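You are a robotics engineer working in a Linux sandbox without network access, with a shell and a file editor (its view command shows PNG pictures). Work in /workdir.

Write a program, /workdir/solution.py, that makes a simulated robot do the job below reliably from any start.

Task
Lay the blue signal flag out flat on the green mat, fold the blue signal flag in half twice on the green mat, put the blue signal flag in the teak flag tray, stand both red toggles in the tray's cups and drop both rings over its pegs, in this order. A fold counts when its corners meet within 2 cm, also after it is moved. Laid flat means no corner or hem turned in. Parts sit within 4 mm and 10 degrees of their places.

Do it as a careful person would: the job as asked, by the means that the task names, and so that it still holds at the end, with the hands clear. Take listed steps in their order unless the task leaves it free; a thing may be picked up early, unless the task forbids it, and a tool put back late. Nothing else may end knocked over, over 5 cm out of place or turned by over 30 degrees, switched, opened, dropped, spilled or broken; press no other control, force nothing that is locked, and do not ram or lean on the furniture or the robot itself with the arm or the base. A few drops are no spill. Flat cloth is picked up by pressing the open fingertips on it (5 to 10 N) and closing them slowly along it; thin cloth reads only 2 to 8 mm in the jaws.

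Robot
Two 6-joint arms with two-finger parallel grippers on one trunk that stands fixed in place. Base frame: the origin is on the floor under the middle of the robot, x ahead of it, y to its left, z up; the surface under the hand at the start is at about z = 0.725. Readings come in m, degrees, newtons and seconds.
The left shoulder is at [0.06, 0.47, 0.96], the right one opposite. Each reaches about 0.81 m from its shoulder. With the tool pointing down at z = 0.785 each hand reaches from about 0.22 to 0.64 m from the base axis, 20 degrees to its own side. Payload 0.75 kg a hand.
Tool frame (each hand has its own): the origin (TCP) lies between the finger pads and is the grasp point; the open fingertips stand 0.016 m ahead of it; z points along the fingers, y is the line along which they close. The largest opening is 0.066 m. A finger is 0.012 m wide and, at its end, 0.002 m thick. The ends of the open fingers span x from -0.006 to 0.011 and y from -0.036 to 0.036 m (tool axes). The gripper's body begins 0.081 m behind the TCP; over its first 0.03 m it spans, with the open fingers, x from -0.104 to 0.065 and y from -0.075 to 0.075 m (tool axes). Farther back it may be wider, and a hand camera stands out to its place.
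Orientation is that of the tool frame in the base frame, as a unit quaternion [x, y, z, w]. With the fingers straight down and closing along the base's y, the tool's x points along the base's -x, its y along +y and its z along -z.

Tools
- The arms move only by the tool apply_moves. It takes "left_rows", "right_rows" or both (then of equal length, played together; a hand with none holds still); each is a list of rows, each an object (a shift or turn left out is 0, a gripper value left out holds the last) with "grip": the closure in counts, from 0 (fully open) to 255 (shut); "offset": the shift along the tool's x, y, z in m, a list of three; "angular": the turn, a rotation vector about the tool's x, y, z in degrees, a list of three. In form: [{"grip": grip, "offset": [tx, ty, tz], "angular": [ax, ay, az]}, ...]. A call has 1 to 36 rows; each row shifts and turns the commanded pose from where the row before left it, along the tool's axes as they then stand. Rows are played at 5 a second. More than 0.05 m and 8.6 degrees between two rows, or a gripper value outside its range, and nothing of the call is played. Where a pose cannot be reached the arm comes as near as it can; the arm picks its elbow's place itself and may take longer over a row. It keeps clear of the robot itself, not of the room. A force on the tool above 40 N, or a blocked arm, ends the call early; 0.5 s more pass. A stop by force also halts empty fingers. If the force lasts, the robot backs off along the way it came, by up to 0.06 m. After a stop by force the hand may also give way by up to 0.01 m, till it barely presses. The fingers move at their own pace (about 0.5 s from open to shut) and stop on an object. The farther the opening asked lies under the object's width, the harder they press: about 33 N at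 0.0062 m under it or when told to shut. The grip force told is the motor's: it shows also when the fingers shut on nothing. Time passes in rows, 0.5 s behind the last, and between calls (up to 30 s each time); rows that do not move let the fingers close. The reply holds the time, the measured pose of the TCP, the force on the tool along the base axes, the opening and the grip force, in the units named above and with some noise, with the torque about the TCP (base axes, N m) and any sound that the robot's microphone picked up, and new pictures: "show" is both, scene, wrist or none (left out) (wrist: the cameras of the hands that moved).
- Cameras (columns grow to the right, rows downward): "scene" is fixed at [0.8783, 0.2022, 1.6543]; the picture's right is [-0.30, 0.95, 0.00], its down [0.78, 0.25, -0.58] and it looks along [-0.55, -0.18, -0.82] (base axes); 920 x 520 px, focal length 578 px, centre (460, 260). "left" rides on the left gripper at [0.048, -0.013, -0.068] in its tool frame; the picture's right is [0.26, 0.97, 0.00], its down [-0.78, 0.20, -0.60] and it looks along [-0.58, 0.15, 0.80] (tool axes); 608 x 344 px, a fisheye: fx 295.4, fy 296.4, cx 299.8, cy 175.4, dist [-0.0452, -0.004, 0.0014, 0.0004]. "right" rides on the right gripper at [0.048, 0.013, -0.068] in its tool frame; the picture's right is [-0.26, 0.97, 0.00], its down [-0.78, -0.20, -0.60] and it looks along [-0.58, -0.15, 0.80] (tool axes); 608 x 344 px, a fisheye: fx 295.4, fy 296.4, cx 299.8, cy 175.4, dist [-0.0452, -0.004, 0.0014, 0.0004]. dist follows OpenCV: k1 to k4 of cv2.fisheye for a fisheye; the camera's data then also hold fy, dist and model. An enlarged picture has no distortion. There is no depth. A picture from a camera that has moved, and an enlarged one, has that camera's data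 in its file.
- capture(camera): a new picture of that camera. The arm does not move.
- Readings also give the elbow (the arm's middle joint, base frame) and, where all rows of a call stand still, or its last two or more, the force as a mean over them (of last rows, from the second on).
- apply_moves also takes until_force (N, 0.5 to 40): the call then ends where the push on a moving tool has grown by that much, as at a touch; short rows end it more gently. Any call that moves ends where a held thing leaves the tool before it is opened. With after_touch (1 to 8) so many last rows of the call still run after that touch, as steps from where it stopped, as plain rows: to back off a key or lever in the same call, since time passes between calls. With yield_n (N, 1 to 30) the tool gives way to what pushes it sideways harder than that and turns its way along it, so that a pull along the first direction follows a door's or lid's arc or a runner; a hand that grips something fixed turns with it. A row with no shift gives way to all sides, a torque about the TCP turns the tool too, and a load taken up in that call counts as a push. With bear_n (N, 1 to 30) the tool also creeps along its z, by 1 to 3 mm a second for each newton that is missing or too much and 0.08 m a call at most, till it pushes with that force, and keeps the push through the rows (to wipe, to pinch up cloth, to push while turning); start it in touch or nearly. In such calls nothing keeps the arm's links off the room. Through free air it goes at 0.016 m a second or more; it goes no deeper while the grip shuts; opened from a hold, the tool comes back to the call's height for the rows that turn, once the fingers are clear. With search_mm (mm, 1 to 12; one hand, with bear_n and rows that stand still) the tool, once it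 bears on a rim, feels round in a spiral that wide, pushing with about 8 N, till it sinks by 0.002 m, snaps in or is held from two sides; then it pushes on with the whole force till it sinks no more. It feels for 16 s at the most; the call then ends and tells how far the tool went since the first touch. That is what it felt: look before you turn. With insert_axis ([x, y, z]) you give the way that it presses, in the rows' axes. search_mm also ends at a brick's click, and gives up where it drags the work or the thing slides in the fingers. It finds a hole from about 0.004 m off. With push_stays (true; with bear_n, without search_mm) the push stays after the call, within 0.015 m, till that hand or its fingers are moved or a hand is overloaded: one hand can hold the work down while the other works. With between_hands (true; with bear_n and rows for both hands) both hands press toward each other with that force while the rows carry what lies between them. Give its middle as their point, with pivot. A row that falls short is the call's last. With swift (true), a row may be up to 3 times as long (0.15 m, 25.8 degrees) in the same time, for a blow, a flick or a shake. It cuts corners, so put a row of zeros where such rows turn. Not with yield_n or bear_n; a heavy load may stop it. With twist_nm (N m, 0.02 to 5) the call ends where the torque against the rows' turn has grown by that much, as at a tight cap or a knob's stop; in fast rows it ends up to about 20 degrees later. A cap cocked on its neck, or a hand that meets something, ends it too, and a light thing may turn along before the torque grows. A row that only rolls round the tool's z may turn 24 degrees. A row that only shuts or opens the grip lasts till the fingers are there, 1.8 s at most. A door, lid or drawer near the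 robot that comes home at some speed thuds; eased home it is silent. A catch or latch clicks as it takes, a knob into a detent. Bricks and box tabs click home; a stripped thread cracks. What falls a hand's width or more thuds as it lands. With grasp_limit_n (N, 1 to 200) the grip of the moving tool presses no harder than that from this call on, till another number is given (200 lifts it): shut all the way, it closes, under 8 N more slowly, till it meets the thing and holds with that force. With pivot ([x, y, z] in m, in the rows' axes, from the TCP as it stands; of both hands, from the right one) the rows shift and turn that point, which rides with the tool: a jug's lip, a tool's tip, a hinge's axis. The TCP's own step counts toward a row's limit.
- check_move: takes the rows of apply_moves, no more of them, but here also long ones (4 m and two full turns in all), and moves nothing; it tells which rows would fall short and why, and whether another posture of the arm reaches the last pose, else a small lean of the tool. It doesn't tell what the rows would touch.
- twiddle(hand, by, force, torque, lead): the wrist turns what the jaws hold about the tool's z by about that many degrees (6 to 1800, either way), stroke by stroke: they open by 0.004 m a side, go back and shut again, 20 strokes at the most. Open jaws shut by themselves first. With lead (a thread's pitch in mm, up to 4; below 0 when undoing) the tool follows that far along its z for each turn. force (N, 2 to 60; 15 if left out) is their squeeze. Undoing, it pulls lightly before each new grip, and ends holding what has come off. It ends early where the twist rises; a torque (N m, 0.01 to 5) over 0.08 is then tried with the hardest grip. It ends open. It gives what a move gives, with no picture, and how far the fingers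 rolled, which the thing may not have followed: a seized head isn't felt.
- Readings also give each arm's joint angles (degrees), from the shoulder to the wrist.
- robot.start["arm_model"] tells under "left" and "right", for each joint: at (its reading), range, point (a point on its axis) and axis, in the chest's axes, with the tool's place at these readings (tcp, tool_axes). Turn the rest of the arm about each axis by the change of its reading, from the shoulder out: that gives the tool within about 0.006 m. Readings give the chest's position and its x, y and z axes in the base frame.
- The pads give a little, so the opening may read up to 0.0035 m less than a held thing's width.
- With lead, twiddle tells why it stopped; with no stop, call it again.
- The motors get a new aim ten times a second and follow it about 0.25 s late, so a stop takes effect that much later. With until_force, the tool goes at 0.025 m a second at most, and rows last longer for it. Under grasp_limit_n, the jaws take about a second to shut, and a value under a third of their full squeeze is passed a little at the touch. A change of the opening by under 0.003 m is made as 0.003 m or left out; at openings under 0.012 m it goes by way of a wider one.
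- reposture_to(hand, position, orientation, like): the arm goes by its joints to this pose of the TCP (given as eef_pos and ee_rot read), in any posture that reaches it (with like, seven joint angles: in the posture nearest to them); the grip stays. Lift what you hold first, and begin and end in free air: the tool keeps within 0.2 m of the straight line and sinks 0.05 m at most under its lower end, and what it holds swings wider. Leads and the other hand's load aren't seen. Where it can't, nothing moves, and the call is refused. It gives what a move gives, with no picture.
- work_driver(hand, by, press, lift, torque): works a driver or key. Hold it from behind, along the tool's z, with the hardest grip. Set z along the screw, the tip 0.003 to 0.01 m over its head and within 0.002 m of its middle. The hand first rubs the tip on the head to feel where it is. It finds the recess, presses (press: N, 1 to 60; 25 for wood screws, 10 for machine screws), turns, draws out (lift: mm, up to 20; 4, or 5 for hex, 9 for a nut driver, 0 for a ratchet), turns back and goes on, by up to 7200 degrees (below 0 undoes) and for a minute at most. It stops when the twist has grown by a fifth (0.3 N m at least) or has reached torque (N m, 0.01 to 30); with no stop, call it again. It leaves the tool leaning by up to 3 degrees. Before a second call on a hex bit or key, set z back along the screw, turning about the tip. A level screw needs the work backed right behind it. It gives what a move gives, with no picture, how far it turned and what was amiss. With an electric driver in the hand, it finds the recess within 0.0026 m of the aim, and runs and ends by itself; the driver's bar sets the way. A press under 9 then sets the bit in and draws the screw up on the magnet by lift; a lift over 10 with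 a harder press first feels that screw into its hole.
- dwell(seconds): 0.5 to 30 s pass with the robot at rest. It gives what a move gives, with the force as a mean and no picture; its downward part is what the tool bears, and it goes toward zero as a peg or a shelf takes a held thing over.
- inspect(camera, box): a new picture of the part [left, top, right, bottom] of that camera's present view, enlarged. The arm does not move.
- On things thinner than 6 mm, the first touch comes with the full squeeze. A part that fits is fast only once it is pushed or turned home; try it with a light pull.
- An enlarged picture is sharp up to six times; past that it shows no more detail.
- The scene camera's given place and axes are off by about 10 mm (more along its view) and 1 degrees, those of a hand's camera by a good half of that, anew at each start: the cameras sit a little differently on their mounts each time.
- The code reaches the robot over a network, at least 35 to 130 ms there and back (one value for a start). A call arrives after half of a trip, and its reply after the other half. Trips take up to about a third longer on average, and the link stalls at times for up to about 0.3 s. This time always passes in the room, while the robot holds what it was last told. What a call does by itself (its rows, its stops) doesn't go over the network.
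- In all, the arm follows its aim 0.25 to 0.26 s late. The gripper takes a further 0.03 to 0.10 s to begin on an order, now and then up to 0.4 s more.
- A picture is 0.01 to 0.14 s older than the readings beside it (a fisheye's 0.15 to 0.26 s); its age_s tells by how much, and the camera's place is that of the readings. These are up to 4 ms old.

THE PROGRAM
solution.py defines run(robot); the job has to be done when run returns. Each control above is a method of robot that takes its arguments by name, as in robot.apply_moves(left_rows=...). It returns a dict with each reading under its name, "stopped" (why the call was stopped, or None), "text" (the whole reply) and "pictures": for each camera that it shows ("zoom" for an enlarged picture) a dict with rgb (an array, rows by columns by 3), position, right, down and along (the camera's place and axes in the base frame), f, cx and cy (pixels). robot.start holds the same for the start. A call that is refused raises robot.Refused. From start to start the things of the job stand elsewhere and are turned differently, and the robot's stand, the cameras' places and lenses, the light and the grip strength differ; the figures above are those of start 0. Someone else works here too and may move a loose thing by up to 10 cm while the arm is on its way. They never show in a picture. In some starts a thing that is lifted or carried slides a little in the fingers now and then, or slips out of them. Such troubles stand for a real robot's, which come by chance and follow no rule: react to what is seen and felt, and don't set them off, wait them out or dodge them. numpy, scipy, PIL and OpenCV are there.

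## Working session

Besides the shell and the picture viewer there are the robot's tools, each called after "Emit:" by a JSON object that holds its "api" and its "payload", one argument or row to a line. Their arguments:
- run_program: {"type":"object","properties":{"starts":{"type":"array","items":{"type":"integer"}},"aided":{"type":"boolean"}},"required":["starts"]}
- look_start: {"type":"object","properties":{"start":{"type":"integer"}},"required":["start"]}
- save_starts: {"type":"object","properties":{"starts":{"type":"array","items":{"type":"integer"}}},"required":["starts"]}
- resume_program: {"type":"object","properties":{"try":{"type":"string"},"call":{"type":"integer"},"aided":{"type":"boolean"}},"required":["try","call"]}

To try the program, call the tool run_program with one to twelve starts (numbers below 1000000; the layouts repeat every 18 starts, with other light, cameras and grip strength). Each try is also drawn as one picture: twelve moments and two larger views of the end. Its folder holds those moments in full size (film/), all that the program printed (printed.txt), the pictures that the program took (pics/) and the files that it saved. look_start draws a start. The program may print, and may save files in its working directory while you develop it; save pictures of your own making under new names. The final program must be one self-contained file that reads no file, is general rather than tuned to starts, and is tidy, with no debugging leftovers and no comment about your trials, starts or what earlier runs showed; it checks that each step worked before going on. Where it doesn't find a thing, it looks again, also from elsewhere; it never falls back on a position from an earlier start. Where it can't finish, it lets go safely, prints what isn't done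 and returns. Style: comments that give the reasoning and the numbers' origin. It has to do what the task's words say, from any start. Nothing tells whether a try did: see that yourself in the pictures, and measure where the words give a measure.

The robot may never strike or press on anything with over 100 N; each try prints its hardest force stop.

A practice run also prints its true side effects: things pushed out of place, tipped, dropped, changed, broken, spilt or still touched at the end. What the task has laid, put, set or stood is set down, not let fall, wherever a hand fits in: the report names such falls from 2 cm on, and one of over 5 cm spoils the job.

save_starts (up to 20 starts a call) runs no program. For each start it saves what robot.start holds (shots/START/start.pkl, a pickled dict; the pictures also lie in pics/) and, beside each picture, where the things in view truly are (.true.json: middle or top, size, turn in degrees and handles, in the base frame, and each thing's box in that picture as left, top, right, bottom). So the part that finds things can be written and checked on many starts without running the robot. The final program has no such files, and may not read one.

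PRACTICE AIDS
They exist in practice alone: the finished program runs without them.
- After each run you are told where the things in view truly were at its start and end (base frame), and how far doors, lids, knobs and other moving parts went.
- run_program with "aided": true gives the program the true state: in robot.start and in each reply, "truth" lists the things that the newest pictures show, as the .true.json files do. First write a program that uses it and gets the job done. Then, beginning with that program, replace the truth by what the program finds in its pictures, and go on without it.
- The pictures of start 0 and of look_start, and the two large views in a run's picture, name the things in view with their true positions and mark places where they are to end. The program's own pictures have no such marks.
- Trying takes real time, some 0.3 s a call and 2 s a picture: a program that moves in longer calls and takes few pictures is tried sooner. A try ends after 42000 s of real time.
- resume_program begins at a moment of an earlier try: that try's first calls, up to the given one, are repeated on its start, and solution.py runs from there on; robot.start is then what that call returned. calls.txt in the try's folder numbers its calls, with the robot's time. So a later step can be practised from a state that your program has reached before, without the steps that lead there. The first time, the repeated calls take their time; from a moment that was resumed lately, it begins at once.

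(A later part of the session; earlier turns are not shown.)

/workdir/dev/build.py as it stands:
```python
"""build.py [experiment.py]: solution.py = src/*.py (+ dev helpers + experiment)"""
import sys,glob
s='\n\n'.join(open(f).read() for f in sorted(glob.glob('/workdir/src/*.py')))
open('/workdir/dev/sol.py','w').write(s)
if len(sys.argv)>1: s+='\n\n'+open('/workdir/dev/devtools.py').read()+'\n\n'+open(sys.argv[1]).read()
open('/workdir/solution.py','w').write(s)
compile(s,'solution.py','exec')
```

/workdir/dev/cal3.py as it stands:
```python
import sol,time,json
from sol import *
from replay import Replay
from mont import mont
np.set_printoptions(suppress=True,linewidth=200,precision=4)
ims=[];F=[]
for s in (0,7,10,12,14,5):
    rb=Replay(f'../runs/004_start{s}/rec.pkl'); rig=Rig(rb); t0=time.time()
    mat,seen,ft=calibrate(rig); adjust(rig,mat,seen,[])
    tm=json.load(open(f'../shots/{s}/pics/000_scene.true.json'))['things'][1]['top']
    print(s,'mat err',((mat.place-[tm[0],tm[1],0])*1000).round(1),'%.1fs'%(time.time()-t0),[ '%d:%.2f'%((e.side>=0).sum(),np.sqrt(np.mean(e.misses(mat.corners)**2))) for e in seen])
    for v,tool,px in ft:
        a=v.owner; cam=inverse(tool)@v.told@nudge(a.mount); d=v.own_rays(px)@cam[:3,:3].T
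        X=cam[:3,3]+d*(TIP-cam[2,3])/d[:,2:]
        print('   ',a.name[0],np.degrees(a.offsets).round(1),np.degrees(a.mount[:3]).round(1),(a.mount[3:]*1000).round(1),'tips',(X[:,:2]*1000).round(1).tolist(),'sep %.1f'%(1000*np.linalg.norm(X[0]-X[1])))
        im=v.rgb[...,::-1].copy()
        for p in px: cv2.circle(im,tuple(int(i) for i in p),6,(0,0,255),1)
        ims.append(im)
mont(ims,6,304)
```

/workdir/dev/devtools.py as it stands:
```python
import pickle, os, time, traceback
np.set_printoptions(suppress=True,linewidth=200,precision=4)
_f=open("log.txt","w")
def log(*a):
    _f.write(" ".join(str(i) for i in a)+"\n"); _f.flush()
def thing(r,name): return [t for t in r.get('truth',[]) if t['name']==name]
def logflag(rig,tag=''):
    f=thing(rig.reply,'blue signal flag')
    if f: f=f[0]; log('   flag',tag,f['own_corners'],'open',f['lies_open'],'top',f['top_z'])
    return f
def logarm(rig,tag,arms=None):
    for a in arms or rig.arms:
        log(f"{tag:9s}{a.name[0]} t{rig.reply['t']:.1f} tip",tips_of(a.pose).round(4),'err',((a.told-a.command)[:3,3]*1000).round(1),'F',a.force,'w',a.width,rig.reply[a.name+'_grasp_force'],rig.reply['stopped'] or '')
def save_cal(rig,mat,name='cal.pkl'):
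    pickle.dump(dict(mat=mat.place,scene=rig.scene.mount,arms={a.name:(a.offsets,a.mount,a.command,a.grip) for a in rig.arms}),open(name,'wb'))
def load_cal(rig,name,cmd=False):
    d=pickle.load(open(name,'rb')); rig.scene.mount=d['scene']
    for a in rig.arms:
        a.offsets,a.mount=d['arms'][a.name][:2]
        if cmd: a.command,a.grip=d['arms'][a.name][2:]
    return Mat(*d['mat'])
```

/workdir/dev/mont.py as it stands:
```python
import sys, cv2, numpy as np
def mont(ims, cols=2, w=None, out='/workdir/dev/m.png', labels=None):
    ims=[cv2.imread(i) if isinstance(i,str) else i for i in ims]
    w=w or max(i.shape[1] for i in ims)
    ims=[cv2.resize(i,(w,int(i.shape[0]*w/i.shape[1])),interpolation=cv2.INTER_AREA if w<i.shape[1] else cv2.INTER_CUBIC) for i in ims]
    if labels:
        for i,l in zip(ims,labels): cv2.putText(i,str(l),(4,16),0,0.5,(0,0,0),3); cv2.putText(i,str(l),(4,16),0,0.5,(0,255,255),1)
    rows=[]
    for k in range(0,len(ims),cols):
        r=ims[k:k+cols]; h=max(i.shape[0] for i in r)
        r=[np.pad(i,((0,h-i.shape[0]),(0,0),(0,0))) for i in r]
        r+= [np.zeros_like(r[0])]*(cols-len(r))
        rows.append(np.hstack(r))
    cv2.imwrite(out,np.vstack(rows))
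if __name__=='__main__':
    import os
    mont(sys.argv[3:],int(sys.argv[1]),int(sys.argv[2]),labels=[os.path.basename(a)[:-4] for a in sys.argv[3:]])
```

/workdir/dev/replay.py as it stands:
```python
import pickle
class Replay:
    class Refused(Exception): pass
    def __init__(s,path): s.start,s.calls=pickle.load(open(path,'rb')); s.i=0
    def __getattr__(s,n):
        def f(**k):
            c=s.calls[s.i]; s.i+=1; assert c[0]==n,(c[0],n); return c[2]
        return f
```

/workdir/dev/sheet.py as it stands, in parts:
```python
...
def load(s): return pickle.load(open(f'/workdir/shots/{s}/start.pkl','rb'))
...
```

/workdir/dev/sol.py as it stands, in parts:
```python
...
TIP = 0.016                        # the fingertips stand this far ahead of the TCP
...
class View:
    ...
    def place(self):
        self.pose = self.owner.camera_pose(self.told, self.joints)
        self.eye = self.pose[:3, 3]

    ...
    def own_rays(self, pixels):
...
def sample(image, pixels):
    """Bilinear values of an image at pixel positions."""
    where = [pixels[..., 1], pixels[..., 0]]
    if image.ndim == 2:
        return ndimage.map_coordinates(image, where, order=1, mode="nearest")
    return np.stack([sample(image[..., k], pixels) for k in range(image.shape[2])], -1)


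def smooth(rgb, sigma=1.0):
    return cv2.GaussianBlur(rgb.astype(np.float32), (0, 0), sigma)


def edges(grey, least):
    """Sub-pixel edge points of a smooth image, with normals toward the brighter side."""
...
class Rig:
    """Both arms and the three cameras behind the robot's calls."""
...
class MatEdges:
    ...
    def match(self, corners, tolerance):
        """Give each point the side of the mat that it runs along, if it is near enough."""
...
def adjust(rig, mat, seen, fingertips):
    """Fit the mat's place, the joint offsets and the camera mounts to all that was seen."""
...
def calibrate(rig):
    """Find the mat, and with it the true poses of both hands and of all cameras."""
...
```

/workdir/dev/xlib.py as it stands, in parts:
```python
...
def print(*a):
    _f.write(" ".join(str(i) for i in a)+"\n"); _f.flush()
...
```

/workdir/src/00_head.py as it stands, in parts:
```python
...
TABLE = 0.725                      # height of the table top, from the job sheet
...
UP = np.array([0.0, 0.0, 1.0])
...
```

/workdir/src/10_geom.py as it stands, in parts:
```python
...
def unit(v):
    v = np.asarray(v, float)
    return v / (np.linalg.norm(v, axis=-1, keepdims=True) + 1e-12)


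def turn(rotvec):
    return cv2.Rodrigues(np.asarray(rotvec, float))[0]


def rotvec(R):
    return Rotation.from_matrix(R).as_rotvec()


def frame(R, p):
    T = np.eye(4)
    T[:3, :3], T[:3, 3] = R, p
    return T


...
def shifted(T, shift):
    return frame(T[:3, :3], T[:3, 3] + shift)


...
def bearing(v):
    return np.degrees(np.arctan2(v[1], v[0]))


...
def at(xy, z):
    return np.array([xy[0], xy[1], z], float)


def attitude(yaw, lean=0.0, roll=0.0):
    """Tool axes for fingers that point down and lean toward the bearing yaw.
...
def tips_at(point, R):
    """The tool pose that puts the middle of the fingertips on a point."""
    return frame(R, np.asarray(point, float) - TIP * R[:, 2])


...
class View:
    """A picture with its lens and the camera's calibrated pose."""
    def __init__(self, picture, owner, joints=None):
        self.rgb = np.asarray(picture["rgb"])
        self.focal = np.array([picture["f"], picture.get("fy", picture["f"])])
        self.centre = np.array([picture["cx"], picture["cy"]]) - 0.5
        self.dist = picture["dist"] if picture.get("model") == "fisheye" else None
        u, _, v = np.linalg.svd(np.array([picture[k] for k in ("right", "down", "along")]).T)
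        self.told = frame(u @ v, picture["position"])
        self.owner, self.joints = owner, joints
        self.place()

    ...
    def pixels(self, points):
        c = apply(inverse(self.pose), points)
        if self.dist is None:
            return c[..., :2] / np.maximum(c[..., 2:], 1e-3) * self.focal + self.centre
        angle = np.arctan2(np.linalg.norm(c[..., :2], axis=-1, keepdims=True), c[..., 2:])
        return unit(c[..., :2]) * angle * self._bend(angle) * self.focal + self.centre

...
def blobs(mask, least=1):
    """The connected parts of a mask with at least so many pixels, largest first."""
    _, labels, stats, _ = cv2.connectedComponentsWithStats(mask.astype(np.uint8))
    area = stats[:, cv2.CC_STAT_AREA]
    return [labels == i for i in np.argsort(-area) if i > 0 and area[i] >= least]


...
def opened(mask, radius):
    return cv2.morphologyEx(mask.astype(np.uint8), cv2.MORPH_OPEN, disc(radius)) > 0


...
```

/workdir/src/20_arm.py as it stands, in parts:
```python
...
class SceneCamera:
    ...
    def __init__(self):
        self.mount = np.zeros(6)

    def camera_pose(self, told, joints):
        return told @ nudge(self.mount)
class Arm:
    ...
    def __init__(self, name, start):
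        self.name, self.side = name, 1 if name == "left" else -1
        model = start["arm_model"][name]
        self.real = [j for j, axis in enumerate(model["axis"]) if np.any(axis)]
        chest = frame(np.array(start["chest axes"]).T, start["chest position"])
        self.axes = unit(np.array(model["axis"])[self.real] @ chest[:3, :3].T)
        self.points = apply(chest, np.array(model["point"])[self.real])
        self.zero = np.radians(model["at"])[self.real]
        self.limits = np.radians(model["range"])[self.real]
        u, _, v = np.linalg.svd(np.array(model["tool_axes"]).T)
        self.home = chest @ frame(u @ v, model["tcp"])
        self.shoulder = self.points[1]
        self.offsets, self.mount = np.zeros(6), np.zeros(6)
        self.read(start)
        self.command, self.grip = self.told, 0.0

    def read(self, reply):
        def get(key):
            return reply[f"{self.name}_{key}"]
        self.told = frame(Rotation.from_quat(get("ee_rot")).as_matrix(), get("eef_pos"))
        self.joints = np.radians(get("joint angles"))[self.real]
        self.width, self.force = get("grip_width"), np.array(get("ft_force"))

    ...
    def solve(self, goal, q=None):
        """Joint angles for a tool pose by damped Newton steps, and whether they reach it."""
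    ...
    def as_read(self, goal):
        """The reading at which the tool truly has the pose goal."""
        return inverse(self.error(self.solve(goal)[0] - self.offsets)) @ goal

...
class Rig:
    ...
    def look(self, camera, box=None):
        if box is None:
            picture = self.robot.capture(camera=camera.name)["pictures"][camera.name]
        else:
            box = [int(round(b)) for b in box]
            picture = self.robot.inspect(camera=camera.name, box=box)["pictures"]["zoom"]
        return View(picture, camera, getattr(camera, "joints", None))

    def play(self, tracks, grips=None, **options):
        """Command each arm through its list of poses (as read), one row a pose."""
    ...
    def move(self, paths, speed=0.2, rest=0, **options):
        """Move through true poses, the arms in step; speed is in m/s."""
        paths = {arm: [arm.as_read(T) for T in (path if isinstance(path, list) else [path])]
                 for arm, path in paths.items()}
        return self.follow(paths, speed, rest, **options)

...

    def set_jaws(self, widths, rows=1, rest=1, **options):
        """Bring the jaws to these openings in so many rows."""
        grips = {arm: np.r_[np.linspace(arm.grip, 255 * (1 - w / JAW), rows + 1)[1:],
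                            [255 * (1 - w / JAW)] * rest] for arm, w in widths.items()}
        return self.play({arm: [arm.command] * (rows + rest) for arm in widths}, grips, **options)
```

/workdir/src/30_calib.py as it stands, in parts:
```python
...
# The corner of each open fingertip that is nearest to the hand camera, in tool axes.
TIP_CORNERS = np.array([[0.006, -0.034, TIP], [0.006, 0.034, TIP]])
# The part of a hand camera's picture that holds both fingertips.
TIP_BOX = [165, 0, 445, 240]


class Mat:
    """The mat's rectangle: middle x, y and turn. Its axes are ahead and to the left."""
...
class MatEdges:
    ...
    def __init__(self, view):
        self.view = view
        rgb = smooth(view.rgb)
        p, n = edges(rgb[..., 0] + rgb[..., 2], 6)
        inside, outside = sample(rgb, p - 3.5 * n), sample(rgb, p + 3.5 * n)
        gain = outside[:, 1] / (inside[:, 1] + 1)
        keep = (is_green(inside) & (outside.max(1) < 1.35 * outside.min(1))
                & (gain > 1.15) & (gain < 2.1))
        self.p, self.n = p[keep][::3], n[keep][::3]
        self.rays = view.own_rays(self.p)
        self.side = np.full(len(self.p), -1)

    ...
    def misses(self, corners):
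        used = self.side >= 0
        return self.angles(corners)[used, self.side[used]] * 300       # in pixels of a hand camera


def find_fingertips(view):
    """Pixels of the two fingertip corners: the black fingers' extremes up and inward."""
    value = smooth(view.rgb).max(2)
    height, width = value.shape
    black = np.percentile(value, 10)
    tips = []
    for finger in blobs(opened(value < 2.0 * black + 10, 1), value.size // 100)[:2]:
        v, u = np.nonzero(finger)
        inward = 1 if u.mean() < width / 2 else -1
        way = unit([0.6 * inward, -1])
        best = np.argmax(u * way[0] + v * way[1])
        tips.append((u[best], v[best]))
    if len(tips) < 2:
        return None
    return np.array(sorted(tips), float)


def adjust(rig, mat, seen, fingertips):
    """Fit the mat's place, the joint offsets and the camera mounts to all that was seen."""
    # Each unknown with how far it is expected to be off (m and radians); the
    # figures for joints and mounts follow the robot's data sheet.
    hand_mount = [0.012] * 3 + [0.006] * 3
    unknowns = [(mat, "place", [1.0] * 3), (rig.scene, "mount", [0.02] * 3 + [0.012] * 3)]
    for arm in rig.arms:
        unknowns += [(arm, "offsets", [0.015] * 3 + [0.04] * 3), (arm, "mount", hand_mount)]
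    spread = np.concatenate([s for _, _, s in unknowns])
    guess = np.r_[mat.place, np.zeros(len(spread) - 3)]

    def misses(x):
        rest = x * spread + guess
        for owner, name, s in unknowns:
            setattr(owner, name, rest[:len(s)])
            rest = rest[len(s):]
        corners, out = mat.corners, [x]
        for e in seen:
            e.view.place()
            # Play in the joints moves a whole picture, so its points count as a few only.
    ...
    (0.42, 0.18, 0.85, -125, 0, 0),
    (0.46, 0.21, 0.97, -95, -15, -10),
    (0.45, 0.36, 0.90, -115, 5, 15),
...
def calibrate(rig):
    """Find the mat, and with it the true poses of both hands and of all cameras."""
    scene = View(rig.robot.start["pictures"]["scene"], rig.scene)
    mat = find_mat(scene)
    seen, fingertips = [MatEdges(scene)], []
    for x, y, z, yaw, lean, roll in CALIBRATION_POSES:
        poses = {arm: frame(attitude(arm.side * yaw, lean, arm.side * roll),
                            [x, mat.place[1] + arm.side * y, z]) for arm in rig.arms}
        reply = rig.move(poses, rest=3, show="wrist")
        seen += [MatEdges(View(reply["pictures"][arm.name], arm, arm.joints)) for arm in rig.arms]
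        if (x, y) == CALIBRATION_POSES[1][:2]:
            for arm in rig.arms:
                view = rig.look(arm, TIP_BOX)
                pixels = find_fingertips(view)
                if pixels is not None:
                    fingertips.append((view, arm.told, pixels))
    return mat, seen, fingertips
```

View /workdir/dev/m.png

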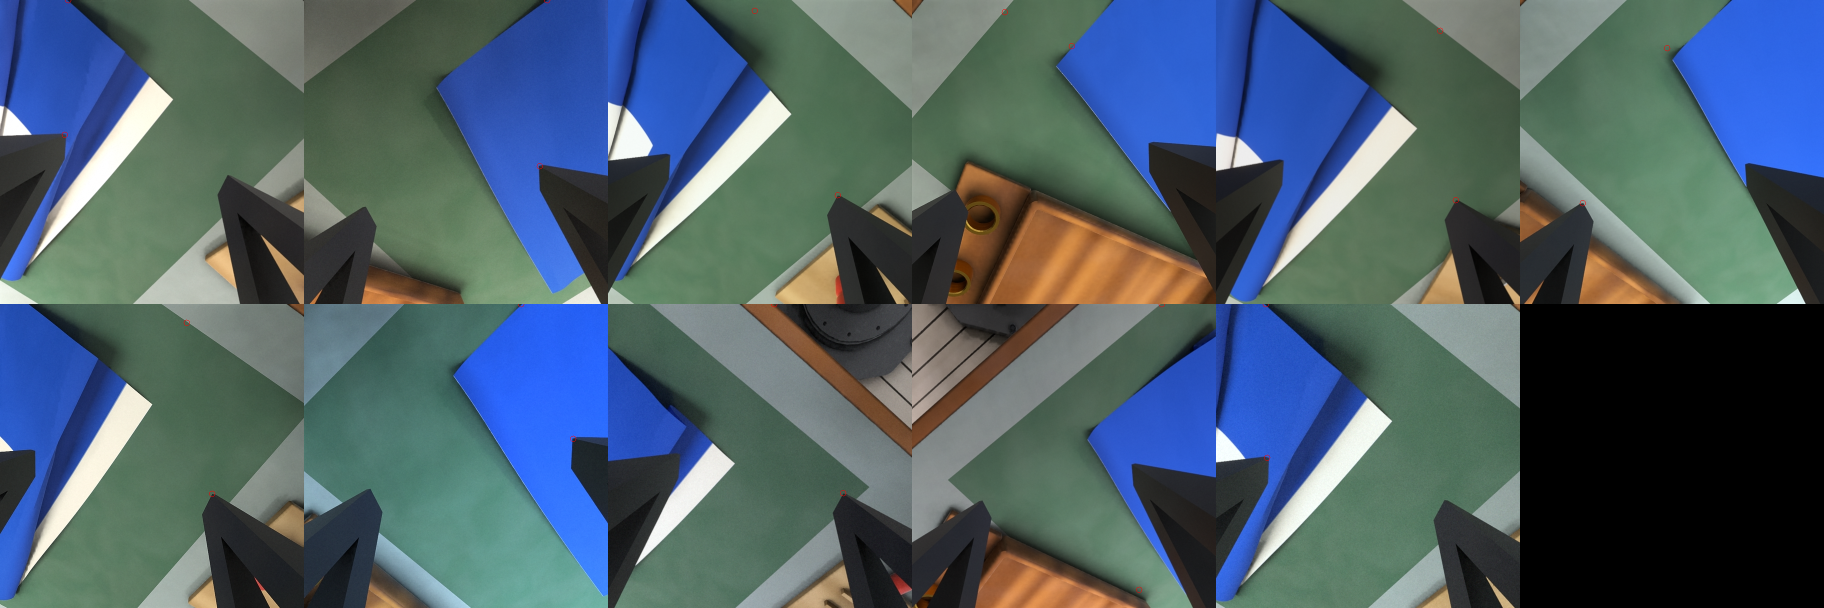

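```bash
cd /workdir/dev; cat > cal4.py <<'E'
import sol,time,json,pickle
from sol import *
from replay import Replay
np.set_printoptions(suppress=True,linewidth=200,precision=2)
from mont import mont
ims=[]
for s in (0,7,10,12,14,5):
    rb=Replay(f'../runs/004_start{s}/rec.pkl'); rig=Rig(rb)
    mat,seen,ft=calibrate(rig); adjust(rig,mat,seen,[])
    for cam in (rig.scene,rig.left,rig.right):
        R=[];O=[]
        for e in seen:
            if e.view.owner is not cam: continue
            rgb=smooth(e.view.rgb);p,n=edges(rgb[...,0]+rgb[...,2],4)
            e.p,e.n,e.rays=p,n,e.view.own_rays(p); e.match(mat.corners,0.006);k=e.side>=0
            a,b=sample(rgb,p[k]-3.5*n[k])+1,sample(rgb,p[k]+3.5*n[k])+1
            r=b/a; R.append(np.c_[r[:,1],r[:,0]/r[:,1],r[:,2]/r[:,1]]); O.append(np.median(b/b[:,1:2],0)[[0,2]])
        R=np.vstack(R); print(s,cam.name[0],'pct3',np.percentile(R,3,0),'med',np.median(R,0),'pct97',np.percentile(R,97,0),'table',np.mean(O,0),np.std(O,0))
        if cam is not rig.scene: ims.append(np.max([e.view.rgb for e in seen if e.view.owner is cam],0)[...,::-1].copy())
mont(ims,4,400)
E
python3 cal4.py
```

```text
0 s pct3 [1.32 1.16 1.1 ] med [1.42 1.22 1.19] pct97 [1.51 1.32 1.22] table [0.96 0.93] [0. 0.]
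0 l pct3 [1.17 1.16 1.04] med [1.43 1.21 1.18] pct97 [1.57 1.27 1.21] table [0.97 0.94] [0. 0.]
0 r pct3 [1.01 1.16 0.82] med [1.43 1.22 1.19] pct97 [1.66 1.48 1.23] table [0.98 0.92] [0. 0.]
7 s pct3 [1.09 1.19 1.11] med [1.44 1.23 1.2 ] pct97 [1.51 1.33 1.24] table [0.96 0.92] [0. 0.]
7 l pct3 [1.2  1.06 0.82] med [1.45 1.24 1.2 ] pct97 [1.94 1.57 1.23] table [0.92 0.93] [0. 0.]
7 r pct3 [0.87 0.65 0.73] med [1.48 1.24 1.2 ] pct97 [2.38 1.53 1.66] table [0.94 0.93] [0. 0.]
10 s pct3 [0.65 1.18 0.62] med [1.43 1.24 1.2 ] pct97 [1.54 2.16 1.23] table [0.97 0.91] [0. 0.]
10 l pct3 [0.97 1.19 0.88] med [1.45 1.24 1.2 ] pct97 [1.85 1.51 1.23] table [0.97 0.93] [0. 0.]
10 r pct3 [1.1  1.19 0.89] med [1.42 1.23 1.19] pct97 [1.59 1.42 1.22] table [0.91 0.97] [0. 0.]
12 s pct3 [1.14 0.99 1.  ] med [1.42 1.23 1.18] pct97 [1.52 1.29 1.21] table [0.96 1.  ] [0. 0.]
12 l pct3 [0.92 1.18 1.01] med [1.45 1.23 1.19] pct97 [1.67 1.38 1.22] table [0.93 0.96] [0. 0.]
12 r pct3 [1.04 1.2  0.73] med [1.44 1.25 1.17] pct97 [1.63 1.78 1.2 ] table [0.8  1.09] [0. 0.]
14 s pct3 [1.31 1.18 1.14] med [1.44 1.23 1.18] pct97 [1.51 1.3  1.21] table [0.93 1.02] [0. 0.]
14 l pct3 [1.35 1.18 1.04] med [1.46 1.23 1.18] pct97 [1.63 1.31 1.21] table [0.92 1.02] [0. 0.]
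14 r pct3 [1.15 1.08 0.57] med [1.46 1.23 1.18] pct97 [1.89 1.71 1.21] table [0.96 1.  ] [0. 0.]
5 s pct3 [1.38 0.67 1.16] med [1.46 1.23 1.19] pct97 [1.78 1.29 1.96] table [0.92 0.98] [0. 0.]
5 l pct3 [1.37 1.07 0.82] med [1.47 1.23 1.19] pct97 [2.01 1.3  1.22] table [0.9  0.98] [0. 0.]
5 r pct3 [1.32 0.82 0.74] med [1.46 1.23 1.19] pct97 [1.81 1.35 1.37] table [0.94 0.98] [0. 0.]
```

View /workdir/dev/m.png

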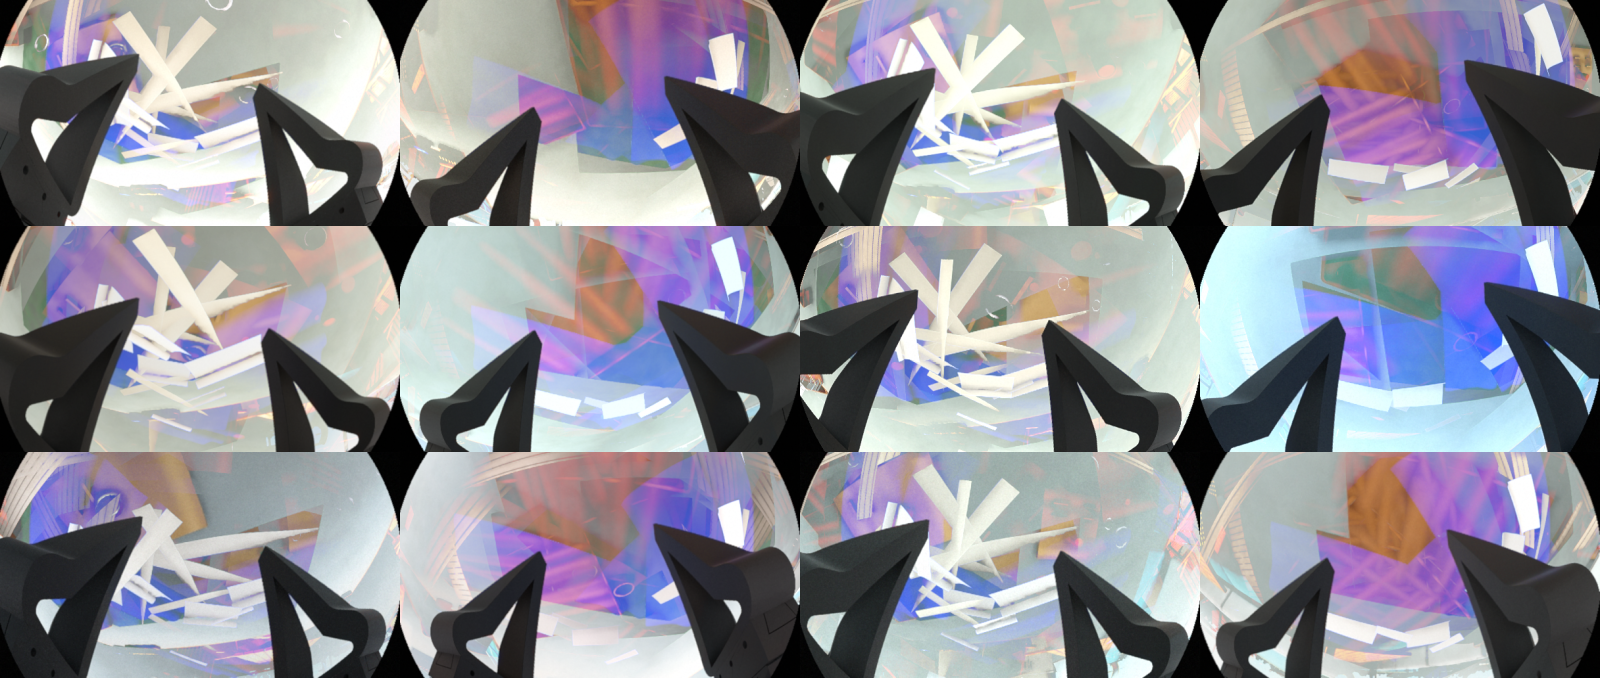

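```bash
cd /workdir/src; python3 - <<'E'
import re
s=open('30_calib.py').read()
s=s.replace('''# The part of a hand camera's picture that holds both fingertips.
TIP_BOX = [165, 0, 445, 240]
''','')
a=s.index('        p, n = edges(rgb[..., 0]'); b=s.index('        self.rays = view.own_rays')
s=s[:a]+'''        p, n = edges(rgb[..., 0] + rgb[..., 2], 5)
        inside, outside = sample(rgb, p - 3.5 * n) + 1, sample(rgb, p + 3.5 * n) + 1
        # The table is 1.44 times as bright as the mat in green, and a further 1.23 and
        # 1.19 times in red and blue, whatever the camera's colour cast.
        gain = outside / inside
        gain[:, ::2] /= gain[:, 1:2]
        keep = np.all(np.abs(gain - [1.24, 1.46, 1.19]) < [0.11, 0.22, 0.08], axis=1)
        self.p, self.n, self.table = p[keep][::3], n[keep][::3], outside[keep][::3]
'''+s[b:]
a=s.index('def find_fingertips'); b=s.index('def adjust')
s=s[:a]+'''def fit_line(points):
    """A line through 2-D points as (normal, offset)."""
    middle = points.mean(0)
    normal = np.linalg.svd(points - middle, full_matrices=False)[2][1]
    return normal, normal @ middle


def find_fingertips(views):
    """Pixels of the two fingertip corners, and the mask of the open fingers.

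    Over pictures from several poses only the fingers stay black throughout.
    """
    value = smooth(np.max([v.rgb for v in views], axis=0).max(2), 0.8)
    black = value < 0.5 * (np.percentile(value, 15) + np.percentile(value[:100, 200:400], 10))
    rim = edges(value, 8)[0]
    tips = []
    # The fingers reach in from both sides; their corners are the extremes up and inward.
    for inward, columns in ((1, slice(120, 300)), (-1, slice(300, 490))):
        window = np.zeros_like(black)
        window[:, columns] = opened(black, 1)[:, columns]
        fingers = blobs(window, 2000)
        if not fingers:
            return None, black
        p = np.argwhere(fingers[0])[:, ::-1]
        way = unit([0.6 * inward, -1])
        corner = p[np.argmax(p @ way)]
        off = rim - corner
        near = np.abs(np.linalg.norm(off, axis=1) - 9) < 5
        flank = off @ [way[1], -way[0]] > 0
        if min(np.sum(near & flank), np.sum(near & ~flank)) < 5:
            return None, black
        normals, offsets = zip(fit_line(rim[near & flank]), fit_line(rim[near & ~flank]))
        tips.append(np.linalg.solve(normals, offsets))
    return np.array(tips), black


'''+s[b:]
a=s.index('        if (x, y) == CALIB')
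s=s[:a]+'''    for arm in rig.arms:
        views = [e.view for e in seen if e.view.owner is arm]
        pixels, arm.fingers = find_fingertips(views)
        fingertips.append((views[-1], arm.told, pixels))
    return mat, seen, fingertips
'''
open('30_calib.py','w').write(s)
E
cd ..; python3 dev/build.py; cd dev; cat > replay.py <<'E'
import pickle
class Replay:
    class Refused(Exception): pass
    def __init__(s,path): s.start,s.calls=pickle.load(open(path,'rb')); s.i=0
    def __getattr__(s,n):
        def f(**k):
            while s.calls[s.i][0]!=n: s.i+=1
            s.i+=1; return s.calls[s.i-1][2]
        return f
E
sed -i '/im=v.rgb/,$d' cal3.py; python3 cal3.py
```

```text
0 mat err [ 4.6  2.1 10.5] 3.1s ['285:0.06', '254:0.19', '206:0.35', '206:0.31', '211:0.36', '163:0.30', '156:0.43', '235:0.26', '221:0.14', '204:0.11', '168:0.26', '176:0.24', '138:0.59', '138:0.30', '68:0.30']
    l [ 0.2  0.2 -0.2 -1.5 -0.6 -1.9] [-0.3 -0.3 -0. ] [ 0.1  6.8 -5.8] tips [[-0.4, -40.2], [16.4, 24.7]] sep 67.0
    r [ 1.5  0.7 -0.4 -3.2 -2.9 -2.3] [ 0.8  0.2 -0. ] [-2.3 -3.9  0.1] tips [[8.5, -34.4], [8.8, 33.4]] sep 67.8
7 mat err [ 1.3 -1.9 -4.5] 3.4s ['283:0.05', '235:0.30', '172:0.18', '203:0.35', '87:0.34', '161:0.20', '47:0.36', '193:0.33', '191:0.20', '185:0.28', '128:0.51', '130:0.27', '101:0.49', '66:0.46', '36:0.49']
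    l [-0.2 -0.1 -0.   1.1 -0.4 -1.2] [ 0.4 -0.2  0. ] [ 0.3 -1.1 -1.4] tips [[21.7, -26.6], [8.9, 29.6]] sep 57.6
    r [-2.3  0.3 -0.6  4.4  2.8  1.5] [-0.6 -0.4 -0.1] [ 1.6 -1.1 10.2] tips [[8.0, -34.5], [8.2, 32.5]] sep 67.0
10 mat err [ 1.8  2.1 -1.7] 3.1s ['179:0.04', '172:0.26', '250:0.15', '210:0.36', '244:0.14', '173:0.41', '199:0.12', '185:0.29', '271:0.18', '201:0.33', '204:0.31', '152:0.28', '114:0.27', '63:0.22', '51:0.24']
    l [ 2.1  0.5 -0.4 -5.8 -1.1  0.3] [-0.2  0.2  0.2] [-3.  -3.6  0.7] tips [[9.7, -33.5], [8.9, 35.7]] sep 69.2
    r [-0.5 -0.   0.   2.1 -0.8 -1.8] [-0.4  0.3  0. ] [-0.4 -5.1 -4.8] tips [[8.6, -32.8], [9.5, 33.6]] sep 66.4
12 mat err [-7.9 -2.  -4.8] 3.9s ['229:0.06', '276:0.56', '261:0.47', '208:0.26', '239:0.51', '177:0.31', '180:0.77', '247:0.52', '250:0.83', '212:1.18', '255:1.39', '216:0.29', '117:1.01', '137:0.38', '56:1.13']
    l [ 1.1  0.4 -0.5 -1.8  2.3 -3.8] [-0.   0.1  0.2] [ 7.3 -0.1  2.9] tips [[9.2, -33.2], [22.2, 22.1]] sep 56.9
    r [ 0.9 -1.7  1.9  0.2 -1.2  2.6] [-0.5 -0.1  0.1] [-5.  -4.2 15.2] tips [[12.1, -27.8], [12.4, 34.4]] sep 62.2
14 mat err [2.3 0.2 4.3] 4.3s ['232:0.05', '240:0.36', '186:0.38', '211:0.45', '167:0.25', '190:0.60', '151:0.16', '234:0.64', '222:0.66', '96:3.22', '111:1.45', '204:0.50', '120:0.48', '135:0.59', '62:0.49']
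    l [ 0.1  0.5 -0.6 -1.8  1.2  0.7] [ 0.5 -0.1 -0.3] [-1.3  3.4 -3.8] tips [[18.6, -32.0], [19.0, 23.6]] sep 55.6
    r [ 0.6  0.3 -0.1 -2.3 -1.   0.9] [-0.2 -0.5 -0.2] [  0.3  -1.1 -13. ] tips [[8.0, -33.3], [8.7, 33.3]] sep 66.6
5 mat err [4.  0.2 2.5] 2.7s ['260:0.05', '241:0.16', '182:0.18', '207:0.16', '124:0.25', '176:0.12', '111:0.16', '216:0.16', '179:0.16', '189:0.17', '108:0.29', '171:0.23', '128:0.12', '122:0.16', '52:0.07']
    l [ 0.9  0.4 -0.5 -2.5 -0.5 -0.9] [0.2 0.1 0.1] [ 1.1 -2.3  2.9] tips [[8.8, -33.9], [8.4, 31.5]] sep 65.4
    r [ 0.6  0.4 -0.4 -1.5 -0.9 -0.4] [-0.1 -0.1 -0.2] [ 5.5 -5.  -7.1] tips [[8.1, -33.5], [8.6, 33.3]] sep 66.9
```

```bash
cd /workdir/src; python3 - <<'E'
s=open('30_calib.py').read()
s=s.replace('''    black = value < 0.5 * (np.percentile(value, 15) + np.percentile(value[:100, 200:400], 10))
    rim = edges(value, 8)[0]
''','''    dark, light = np.percentile(value, 15), np.percentile(value[:100, 200:400], 10)
    black = value < (dark + light) / 2
    rim, normal = edges(value, 8)
    rim = rim[sample(value, rim - 3 * normal) < (dark + light) / 2]
''').replace("[[0.006, -0.034, TIP], [0.006, 0.034, TIP]]","[[0.0085, -0.0334, TIP], [0.0085, 0.0334, TIP]]")
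open('30_calib.py','w').write(s)
E
cd ..; python3 dev/build.py; cd dev; python3 cal3.py | grep tips | cut -c 60-; cat > cal5.py <<'E'
from sol import *
from replay import Replay
import json
np.set_printoptions(suppress=True,linewidth=200,precision=2)
for s in (12,14,7):
    rb=Replay(f'../runs/004_start{s}/rec.pkl'); rig=Rig(rb)
    mat,seen,ft=calibrate(rig); adjust(rig,mat,seen,ft)
    tm=json.load(open(f'../shots/{s}/pics/000_scene.true.json'))['things'][1]['top']
    print(s,'mat err',((mat.place-[tm[0],tm[1],0])*1000).round(1))
    true=Mat(tm[0],tm[1],0).corners
    for a in rig.arms:
      print(a.name,np.degrees(a.offsets),a.mount[3:]*1000)
      for e in seen:
        if e.view.owner is not a: continue
        o=a.offsets.copy()
        def f(x):
            a.offsets=x; e.view.place(); return np.r_[e.misses(true),(x-o)/0.02]
        sol=least_squares(f,o,loss='soft_l1'); a.offsets=o
        print('  q',np.degrees(e.view.joints).round(0),'dq',np.degrees(sol.x-o),'rms %.2f'%np.sqrt(np.mean(sol.fun**2)),np.bincount(e.side[e.side>=0],minlength=4))
E
python3 cal5.py
```

```text
1  6.8 -5.8] tips [[9.3, -34.0], [9.0, 32.2]] sep 66.2
3 -3.9  0.1] tips [[8.5, -34.4], [8.8, 33.4]] sep 67.8
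3 -1.1 -1.4] tips [[8.6, -32.8], [8.1, 32.6]] sep 65.4
6 -1.1 10.2] tips [[8.0, -34.5], [8.2, 32.5]] sep 67.0
  -3.6  0.7] tips [[9.7, -33.5], [9.5, 33.4]] sep 66.9
4 -5.1 -4.8] tips [[8.6, -32.8], [9.5, 33.6]] sep 66.4
3 -0.1  2.9] tips [[10.0, -32.8], [10.7, 32.6]] sep 65.4
  -4.2 15.2] tips [[12.1, -27.8], [12.4, 34.4]] sep 62.2
3  3.4 -3.8] tips [[6.7, -31.3], [7.4, 35.7]] sep 67.0
.3  -1.1 -13. ] tips [[8.0, -33.3], [8.7, 33.3]] sep 66.6
2.3  2.9] tips [[8.8, -33.9], [8.4, 31.5]] sep 65.4
5 -5.  -7.1] tips [[8.1, -33.5], [8.6, 33.3]] sep 66.9
12 mat err [-3.4  0.   4.3]
left [ 0.63  0.77 -0.93 -1.77  2.48 -3.13] [7.42 1.82 2.29]
  q [33.  4. 98.  6. 91. 23.] dq [-0.35  0.19 -0.29 -0.24 -0.09 -0.5 ] rms 0.13 [ 18  67  87 104]
  q [ 33.   0. 135.  21.  37.  37.] dq [-0.16  0.4  -0.19 -0.13 -0.45 -0.37] rms 0.11 [  7  43 118  40]
  q [ 37.  -4. 146. -14.  18.  11.] dq [-0.55  0.64 -0.28 -0.35 -0.6  -0.46] rms 0.12 [13 48 63 53]
  q [ 27.  19. 106.  -0.  55. -98.] dq [-0.19  0.51 -0.85 -0.23  0.26 -0.31] rms 0.13 [ 6 81 85 75]
  q [ 27.  22.  82.  -9.  87. -72.] dq [-0.2   0.15 -0.22  0.03 -0.44 -0.84] rms 0.10 [  6  35 111  60]
  q [  -6.   13.  115.   24.   45. -142.] dq [ 0.25  0.49 -0.79 -0.23  0.1   0.28] rms 0.12 [  7  38 109  62]
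  q [ -14.   10.  135.   20.   47. -102.] dq [ 0.46  0.6  -0.69  0.06 -0.05  0.24] rms 0.15 [ 8 13 74 41]
right [ 0.6  -0.25  0.33  0.24 -0.91  1.46] [-7.49  0.54 12.77]
  q [ 53.  34.  53.  10. 104.  45.] dq [-0.38 -0.04  0.06  0.17 -0.15  0.05] rms 0.11 [93 73 26 69]
  q [ 58.  26. 100.  12.  43.  71.] dq [-0.37  0.14 -0.15  0.37 -0.16 -0.32] rms 0.11 [131  45   9  54]
  q [ 63.  21. 110. -21.  35.  40.] dq [-0.28  0.15 -0.26  0.08 -0.04  0.2 ] rms 0.10 [49 58 17 56]
  q [ 48.  42.  64.   0.  73. -77.] dq [-0.42 -0.2   0.44  0.12 -0.4  -0.07] rms 0.11 [49 68 37 81]
  q [ 46.  60.  16.  -5. 116. -60.] dq [-0.66 -0.48 -0.34  0.21 -0.25 -0.17] rms 0.09 [118   0   0  65]
  q [  25.   23.  105.   20.   38. -112.] dq [-0.26  0.17 -0.02  0.12 -0.23 -0.12] rms 0.08 [ 0 28 25 48]
  q [ 26.  17. 129.  32.  38. -76.] dq [-0.35  0.07 -0.01  0.2  -0.01 -0.29] rms 0.10 [10 21  2 23]
14 mat err [-0.1  1.8 10.7]
left [ 0.28  0.18 -0.14 -1.75  1.23  1.55] [-3.14  1.32 -4.53]
  q [ 53.  35.  54.  10. 104.  44.] dq [ 0.05  0.26 -0.19 -0.33 -0.1  -0.64] rms 0.13 [  4  52  85 103]
  q [ 57.  25. 100.  12.  43.  70.] dq [-0.07  0.35 -0.12 -0.36 -0.15 -0.44] rms 0.11 [ 0 28 98 85]
  q [ 62.  20. 111. -22.  35.  40.] dq [-0.08  0.4  -0.28 -0.48 -0.09 -0.33] rms 0.11 [ 2 53 63 72]
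  q [ 47.  41.  66.   0.  72. -77.] dq [ 0.1   0.46 -0.6  -0.14 -0.08 -0.39] rms 0.12 [ 9 69  1 89]
  q [ 45.  59.  16.  -5. 117. -59.] dq [-0.04  0.13  0.26 -0.15  0.27 -0.72] rms 0.12 [ 0  0 15 58]
  q [  25.   21.  106.   18.   38. -110.] dq [ 0.31  0.32 -0.4  -0.09 -0.23 -0.15] rms 0.10 [  2  37 113  54]
  q [ 25.  15. 130.  31.  38. -74.] dq [ 0.19  0.41 -0.46 -0.27 -0.27 -0.12] rms 0.16 [ 4  5 77 49]
right [ 0.88  0.28 -0.04 -2.26 -0.98  0.16] [  0.77  -1.12 -13.24]
  q [34.  4. 98.  6. 92. 24.] dq [ 0.51 -0.32  0.33 -0.09 -0.08  1.27] rms 0.12 [ 10  48  25 103]
  q [ 34.   1. 134.  22.  37.  38.] dq [ 0.45 -0.29  0.42 -0.38 -0.46  1.3 ] rms 0.13 [19 25 30 93]
  q [ 38.  -3. 145. -14.  19.  12.] dq [ 0.43 -0.67  0.03  0.    1.    0.95] rms 0.15 [10 36  8 97]
  q [ 28.  20. 104.   0.  55. -97.] dq [ 0.32 -0.41  0.48 -0.56  0.03  1.28] rms 0.14 [23 78 30 91]
  q [ 27.  22.  82.  -8.  87. -72.] dq [ 0.32  0.13  0.32  0.08 -0.3   0.13] rms 0.11 [ 8 36 15 52]
  q [  -5.   13.  114.   24.   45. -142.] dq [ 0.14 -0.63  0.68 -0.3  -0.23  0.89] rms 0.13 [ 8 32 28 52]
  q [ -14.   10.  135.   20.   47. -102.] dq [ 0.04 -0.7   0.72 -0.05 -0.05  0.68] rms 0.16 [ 4  9  6 43]
7 mat err [ 0.8 -1.6 -4.9]
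left [-0.19  0.13 -0.15  1.14 -0.36 -1.66] [ 0.06 -1.03 -2.58]
  q [39.  9. 91.  7. 93. 29.] dq [-0.51 -0.52  0.62  0.32 -0.08 -0.35] rms 0.13 [  6  58  67 104]
  q [ 41.   6. 128.  20.  36.  46.] dq [-0.38 -0.32  0.46  0.69 -0.05 -0.6 ] rms 0.13 [  0  45 103  55]
  q [ 46.   2. 139. -20.  22.  25.] dq [-0.12 -0.39  0.56  0.24 -0.39  0.02] rms 0.11 [ 0 41 55 65]
  q [ 33.  23.  99.   1.  57. -92.] dq [-0.21 -0.2   0.35  0.27 -0.03 -0.09] rms 0.10 [ 5 73 47 68]
  q [ 31.  30.  65.  -8. 100. -63.] dq [-0.33 -0.12  0.25  0.17  0.02 -0.12] rms 0.09 [ 4 58 92 31]
  q [   3.    8.  115.   15.   47. -120.] dq [-0.28 -0.22  0.41  0.11 -0.11 -0.1 ] rms 0.09 [ 5 27 59 39]
  q [ -2.  -0. 138.  18.  50. -81.] dq [-0.28  0.11  0.1   0.02 -0.08 -0.06] rms 0.08 [ 1 30 35  0]
right [-2.27  0.22 -0.51  4.39  2.77  1.39] [ 2.73 -1.72 10.12]
  q [50. 24. 69.  9. 98. 40.] dq [-0.19  0.02 -0.01  0.15  0.03 -0.49] rms 0.08 [11 52 10 99]
  q [ 53.  19. 110.  14.  40.  64.] dq [ 0.16 -0.07 -0.11 -0.09  0.02 -0.26] rms 0.09 [28 10  0 49]
  q [ 59.  15. 121. -23.  30.  38.] dq [ 0.07  0.38 -0.11  0.17 -0.78 -0.17] rms 0.16 [ 0 19  0 28]
  q [ 44.  35.  78.   0.  66. -81.] dq [ 0.18  0.43 -0.78 -0.04  0.45 -0.19] rms 0.11 [ 2 90 27 72]
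  q [ 40.  52.  25.  -7. 119. -56.] dq [ 0.3   0.12 -0.24 -0.29  0.01 -0.13] rms 0.11 [10 60 18 40]
  q [  20.   12.  109.    9.   46. -100.] dq [ 0.16  0.73 -0.91  0.26  0.37 -0.22] rms 0.16 [ 0 36 31 34]
  q [ 21.   2. 134.  20.  46. -60.] dq [ 0.16  0.95 -0.66  0.29 -0.12 -0.54] rms 0.22 [ 5 10 18  3]
```

```bash
cd /workdir/src; python3 - <<'E'
s=open('30_calib.py').read()
s=s.replace("(0.46, 0.21, 0.97, -95, -15, -10)","(0.42, 0.21, 0.96, -95, -10, -10)")
s=s.replace('''        fingertips.append((views[-1], arm.told, pixels))
    return mat, seen, fingertips
''','''        fingertips.append((views[-1], arm.told, pixels))
    adjust(rig, mat, seen, fingertips)
    for camera in [rig.scene] + rig.arms:
        table = np.vstack([e.table[e.side >= 0] for e in seen if e.view.owner is camera])
        camera.balance = np.median(table[:, 1:2] / table, axis=0)
    return mat
''')
open('30_calib.py','w').write(s)
s=open('10_geom.py').read()
s=s.replace('''        self.rgb = np.asarray(picture["rgb"])
''','''        self.rgb = (np.asarray(picture["rgb"]) * owner.balance).astype(np.float32)
''')
open('10_geom.py','w').write(s)
s=open('20_arm.py').read()
s=s.replace('''        self.mount = np.zeros(6)

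''','''        self.mount, self.balance = np.zeros(6), np.ones(3)

''').replace("self.offsets, self.mount = np.zeros(6), np.zeros(6)","self.offsets, self.mount, self.balance = np.zeros(6), np.zeros(6), np.ones(3)")
s=s.replace('''    def set_jaws(''','''    def settle(self, goals, within=0.001, tries=8):
        """Work off what friction and sag leave between the readings and the goals."""
        goals = {arm: arm.as_read(T) for arm, T in goals.items()}
        for _ in range(tries):
            tracks = {}
            for arm, goal in goals.items():
                shift = goal[:3, 3] - arm.told[:3, 3]
                twist = rotvec(goal[:3, :3] @ arm.told[:3, :3].T)
                log('  settle',arm.name[0],(shift*1000).round(1),np.degrees(twist).round(1))
                if np.linalg.norm(shift) > within or np.linalg.norm(twist) > 0.015:
                    tracks[arm] = [frame(turn(0.8 * twist) @ arm.command[:3, :3],
                                         arm.command[:3, 3] + 0.8 * shift)] * 2
            if not tracks:
                return True
            self.play(tracks)
        return False

    def set_jaws(''')
open('20_arm.py','w').write(s)
s=open('../dev/devtools.py').read()
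s=s.replace("dict(mat=mat.place,","dict(bal=[c.balance for c in [rig.scene]+rig.arms],fingers=[a.fingers for a in rig.arms],mat=mat.place,").replace("    for a in rig.arms:\n        a.offsets,a.mount=","    for c,b in zip([rig.scene]+rig.arms,d['bal']): c.balance=b\n    for a,f in zip(rig.arms,d['fingers']): a.fingers=f\n    for a in rig.arms:\n        a.offsets,a.mount=")
s+='''
_n=[0]
def snap(rig,tag,c=(0.42,0.02),half=0.26,z=TABLE):
    P=rig.scene_view.pixels(np.array([[c[0]+a*half*0.8,c[1]+b*half,z] for a in(-1,1) for b in(-1,1)]))
    v=rig.look(rig.scene,np.r_[np.maximum(P.min(0),0),np.minimum(P.max(0),[919,519])])
    keep(v,tag); return v
def keep(v,tag):
    _n[0]+=1; cv2.imwrite(f's{_n[0]:02d}_{tag}.jpg',np.clip(v.rgb[...,::-1],0,255).astype(np.uint8))
'''
open('../dev/devtools.py','w').write(s)
E
cat > ../dev/x2.py <<'E'
def run(robot):
    rig=Rig(robot); L,R=rig.arms
    mat=calibrate(rig); save_cal(rig,mat); rig.scene_view=View(robot.start['pictures']['scene'],rig.scene)
    off=mat.place[:2]-thing(robot.start,'green mat')[0]['top'][:2]; log('mat',mat.place,off)
    C=np.array(logflag(rig)['own_corners'])[:,:2]+off
    eL=unit(C[3]-C[0]); eR=unit(C[2]-C[1])
    pL=C[0]+0.045*eL+0.013*np.array([eL[1],-eL[0]]); pR=C[1]+0.045*eR-0.015*np.array([eR[1],-eR[0]])
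    P={L:pL,R:pR}; A={L:attitude(bearing(eL)-90),R:attitude(bearing(eR)+90)}
    G=lambda z,d={L:0,R:0}:{a:tips_at(at(P[a]+d[a],TABLE+z),A[a]) for a in rig.arms}
    rig.move(G(0.08)); rig.move(G(0.03),speed=0.1,rest=1); logarm(rig,'above')
    rig.settle(G(0.025),0.002); logarm(rig,'settled')
    rig.move(G(0.003),speed=0.04); logarm(rig,'down')
    for i in range(2):
        rig.play({a:[a.command]*8 for a in rig.arms},bear_n=7); logarm(rig,'bear'); log(rig.reply['text'].split('chest axes')[1][50:])
    snap(rig,'press',(0.32,0.02),0.2); keep(rig.look(L),'L'); keep(rig.look(R),'R')
    rig.set_jaws({L:0,R:0},rows=14,rest=2,bear_n=7); logarm(rig,'shut'); logflag(rig)
    snap(rig,'shut',(0.32,0.02),0.2); keep(rig.look(L),'L'); keep(rig.look(R),'R')
    for i in range(4):
        rig.play({a:[shifted(a.command,UP*0.005*(k+1)) for k in range(3)] for a in rig.arms}); logarm(rig,'lift')
    logflag(rig); snap(rig,'lift'); keep(rig.look(L),'L')
    for a in rig.arms: a.command=a.told
    for i in range(6):
        rig.play({a:[shifted(a.command,np.array([0,a.side*0.004*(k+1),0])) for k in range(3)] for a in rig.arms}); logarm(rig,'pull'); logflag(rig)
    snap(rig,'pull')
E
cd ..; python3 dev/build.py dev/x2.py
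```

```text
(no output)
```

Emit:
{"api": "run_program", "payload": {
  "starts": [0],
  "aided": true
}}

```text
start 0: the program ran to its end; ended at 58 s after 40 calls; force stops 1, the hardest at 40 N; side effects: signal flag is still touched; picture: runs/005_start0/film.png
truly, at the start (base frame, m): blue signal flag middle [0.416, 0.02, 0.732], its own corners [[0.277, 0.141, 0.725], [0.268, -0.113, 0.736], [0.568, -0.105, 0.725], [0.572, 0.09, 0.727]], 63% lying open; green mat top [0.415, 0.005, 0.725], turned -90.0 degrees; teak flag tray inside top [0.408, -0.359, 0.731], turned -66.0 degrees; teak flag tray middle [0.385, -0.369, 0.741], turned -66.0 degrees; flag toggle middle [0.268, 0.445, 0.747], turned 27.0 degrees; halyard ring middle [0.282, 0.4, 0.735], turned -65.0 degrees; flag toggle middle [0.329, 0.341, 0.756], turned -42.0 degrees; halyard ring middle [0.374, 0.336, 0.737], turned -177.0 degrees; toggle board middle [0.314, 0.325, 0.733], turned -98.0 degrees
truly, at the end (base frame, m): blue signal flag middle [0.379, 0.003, 0.743], its own corners [[0.314, 0.195, 0.764], [0.292, -0.166, 0.763], [0.502, -0.183, 0.725], [0.526, 0.145, 0.738]], 66% lying open; green mat top [0.415, 0.005, 0.725], turned -90.0 degrees; teak flag tray inside top [0.408, -0.359, 0.731], turned -66.0 degrees; teak flag tray middle [0.385, -0.369, 0.741], turned -66.0 degrees; flag toggle middle [0.268, 0.445, 0.747], turned 27.0 degrees; halyard ring middle [0.282, 0.4, 0.735], turned -65.0 degrees; flag toggle middle [0.329, 0.341, 0.756], turned -42.0 degrees; halyard ring middle [0.374, 0.336, 0.737], turned -177.0 degrees; toggle board middle [0.314, 0.325, 0.733], turned -98.0 degrees
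```

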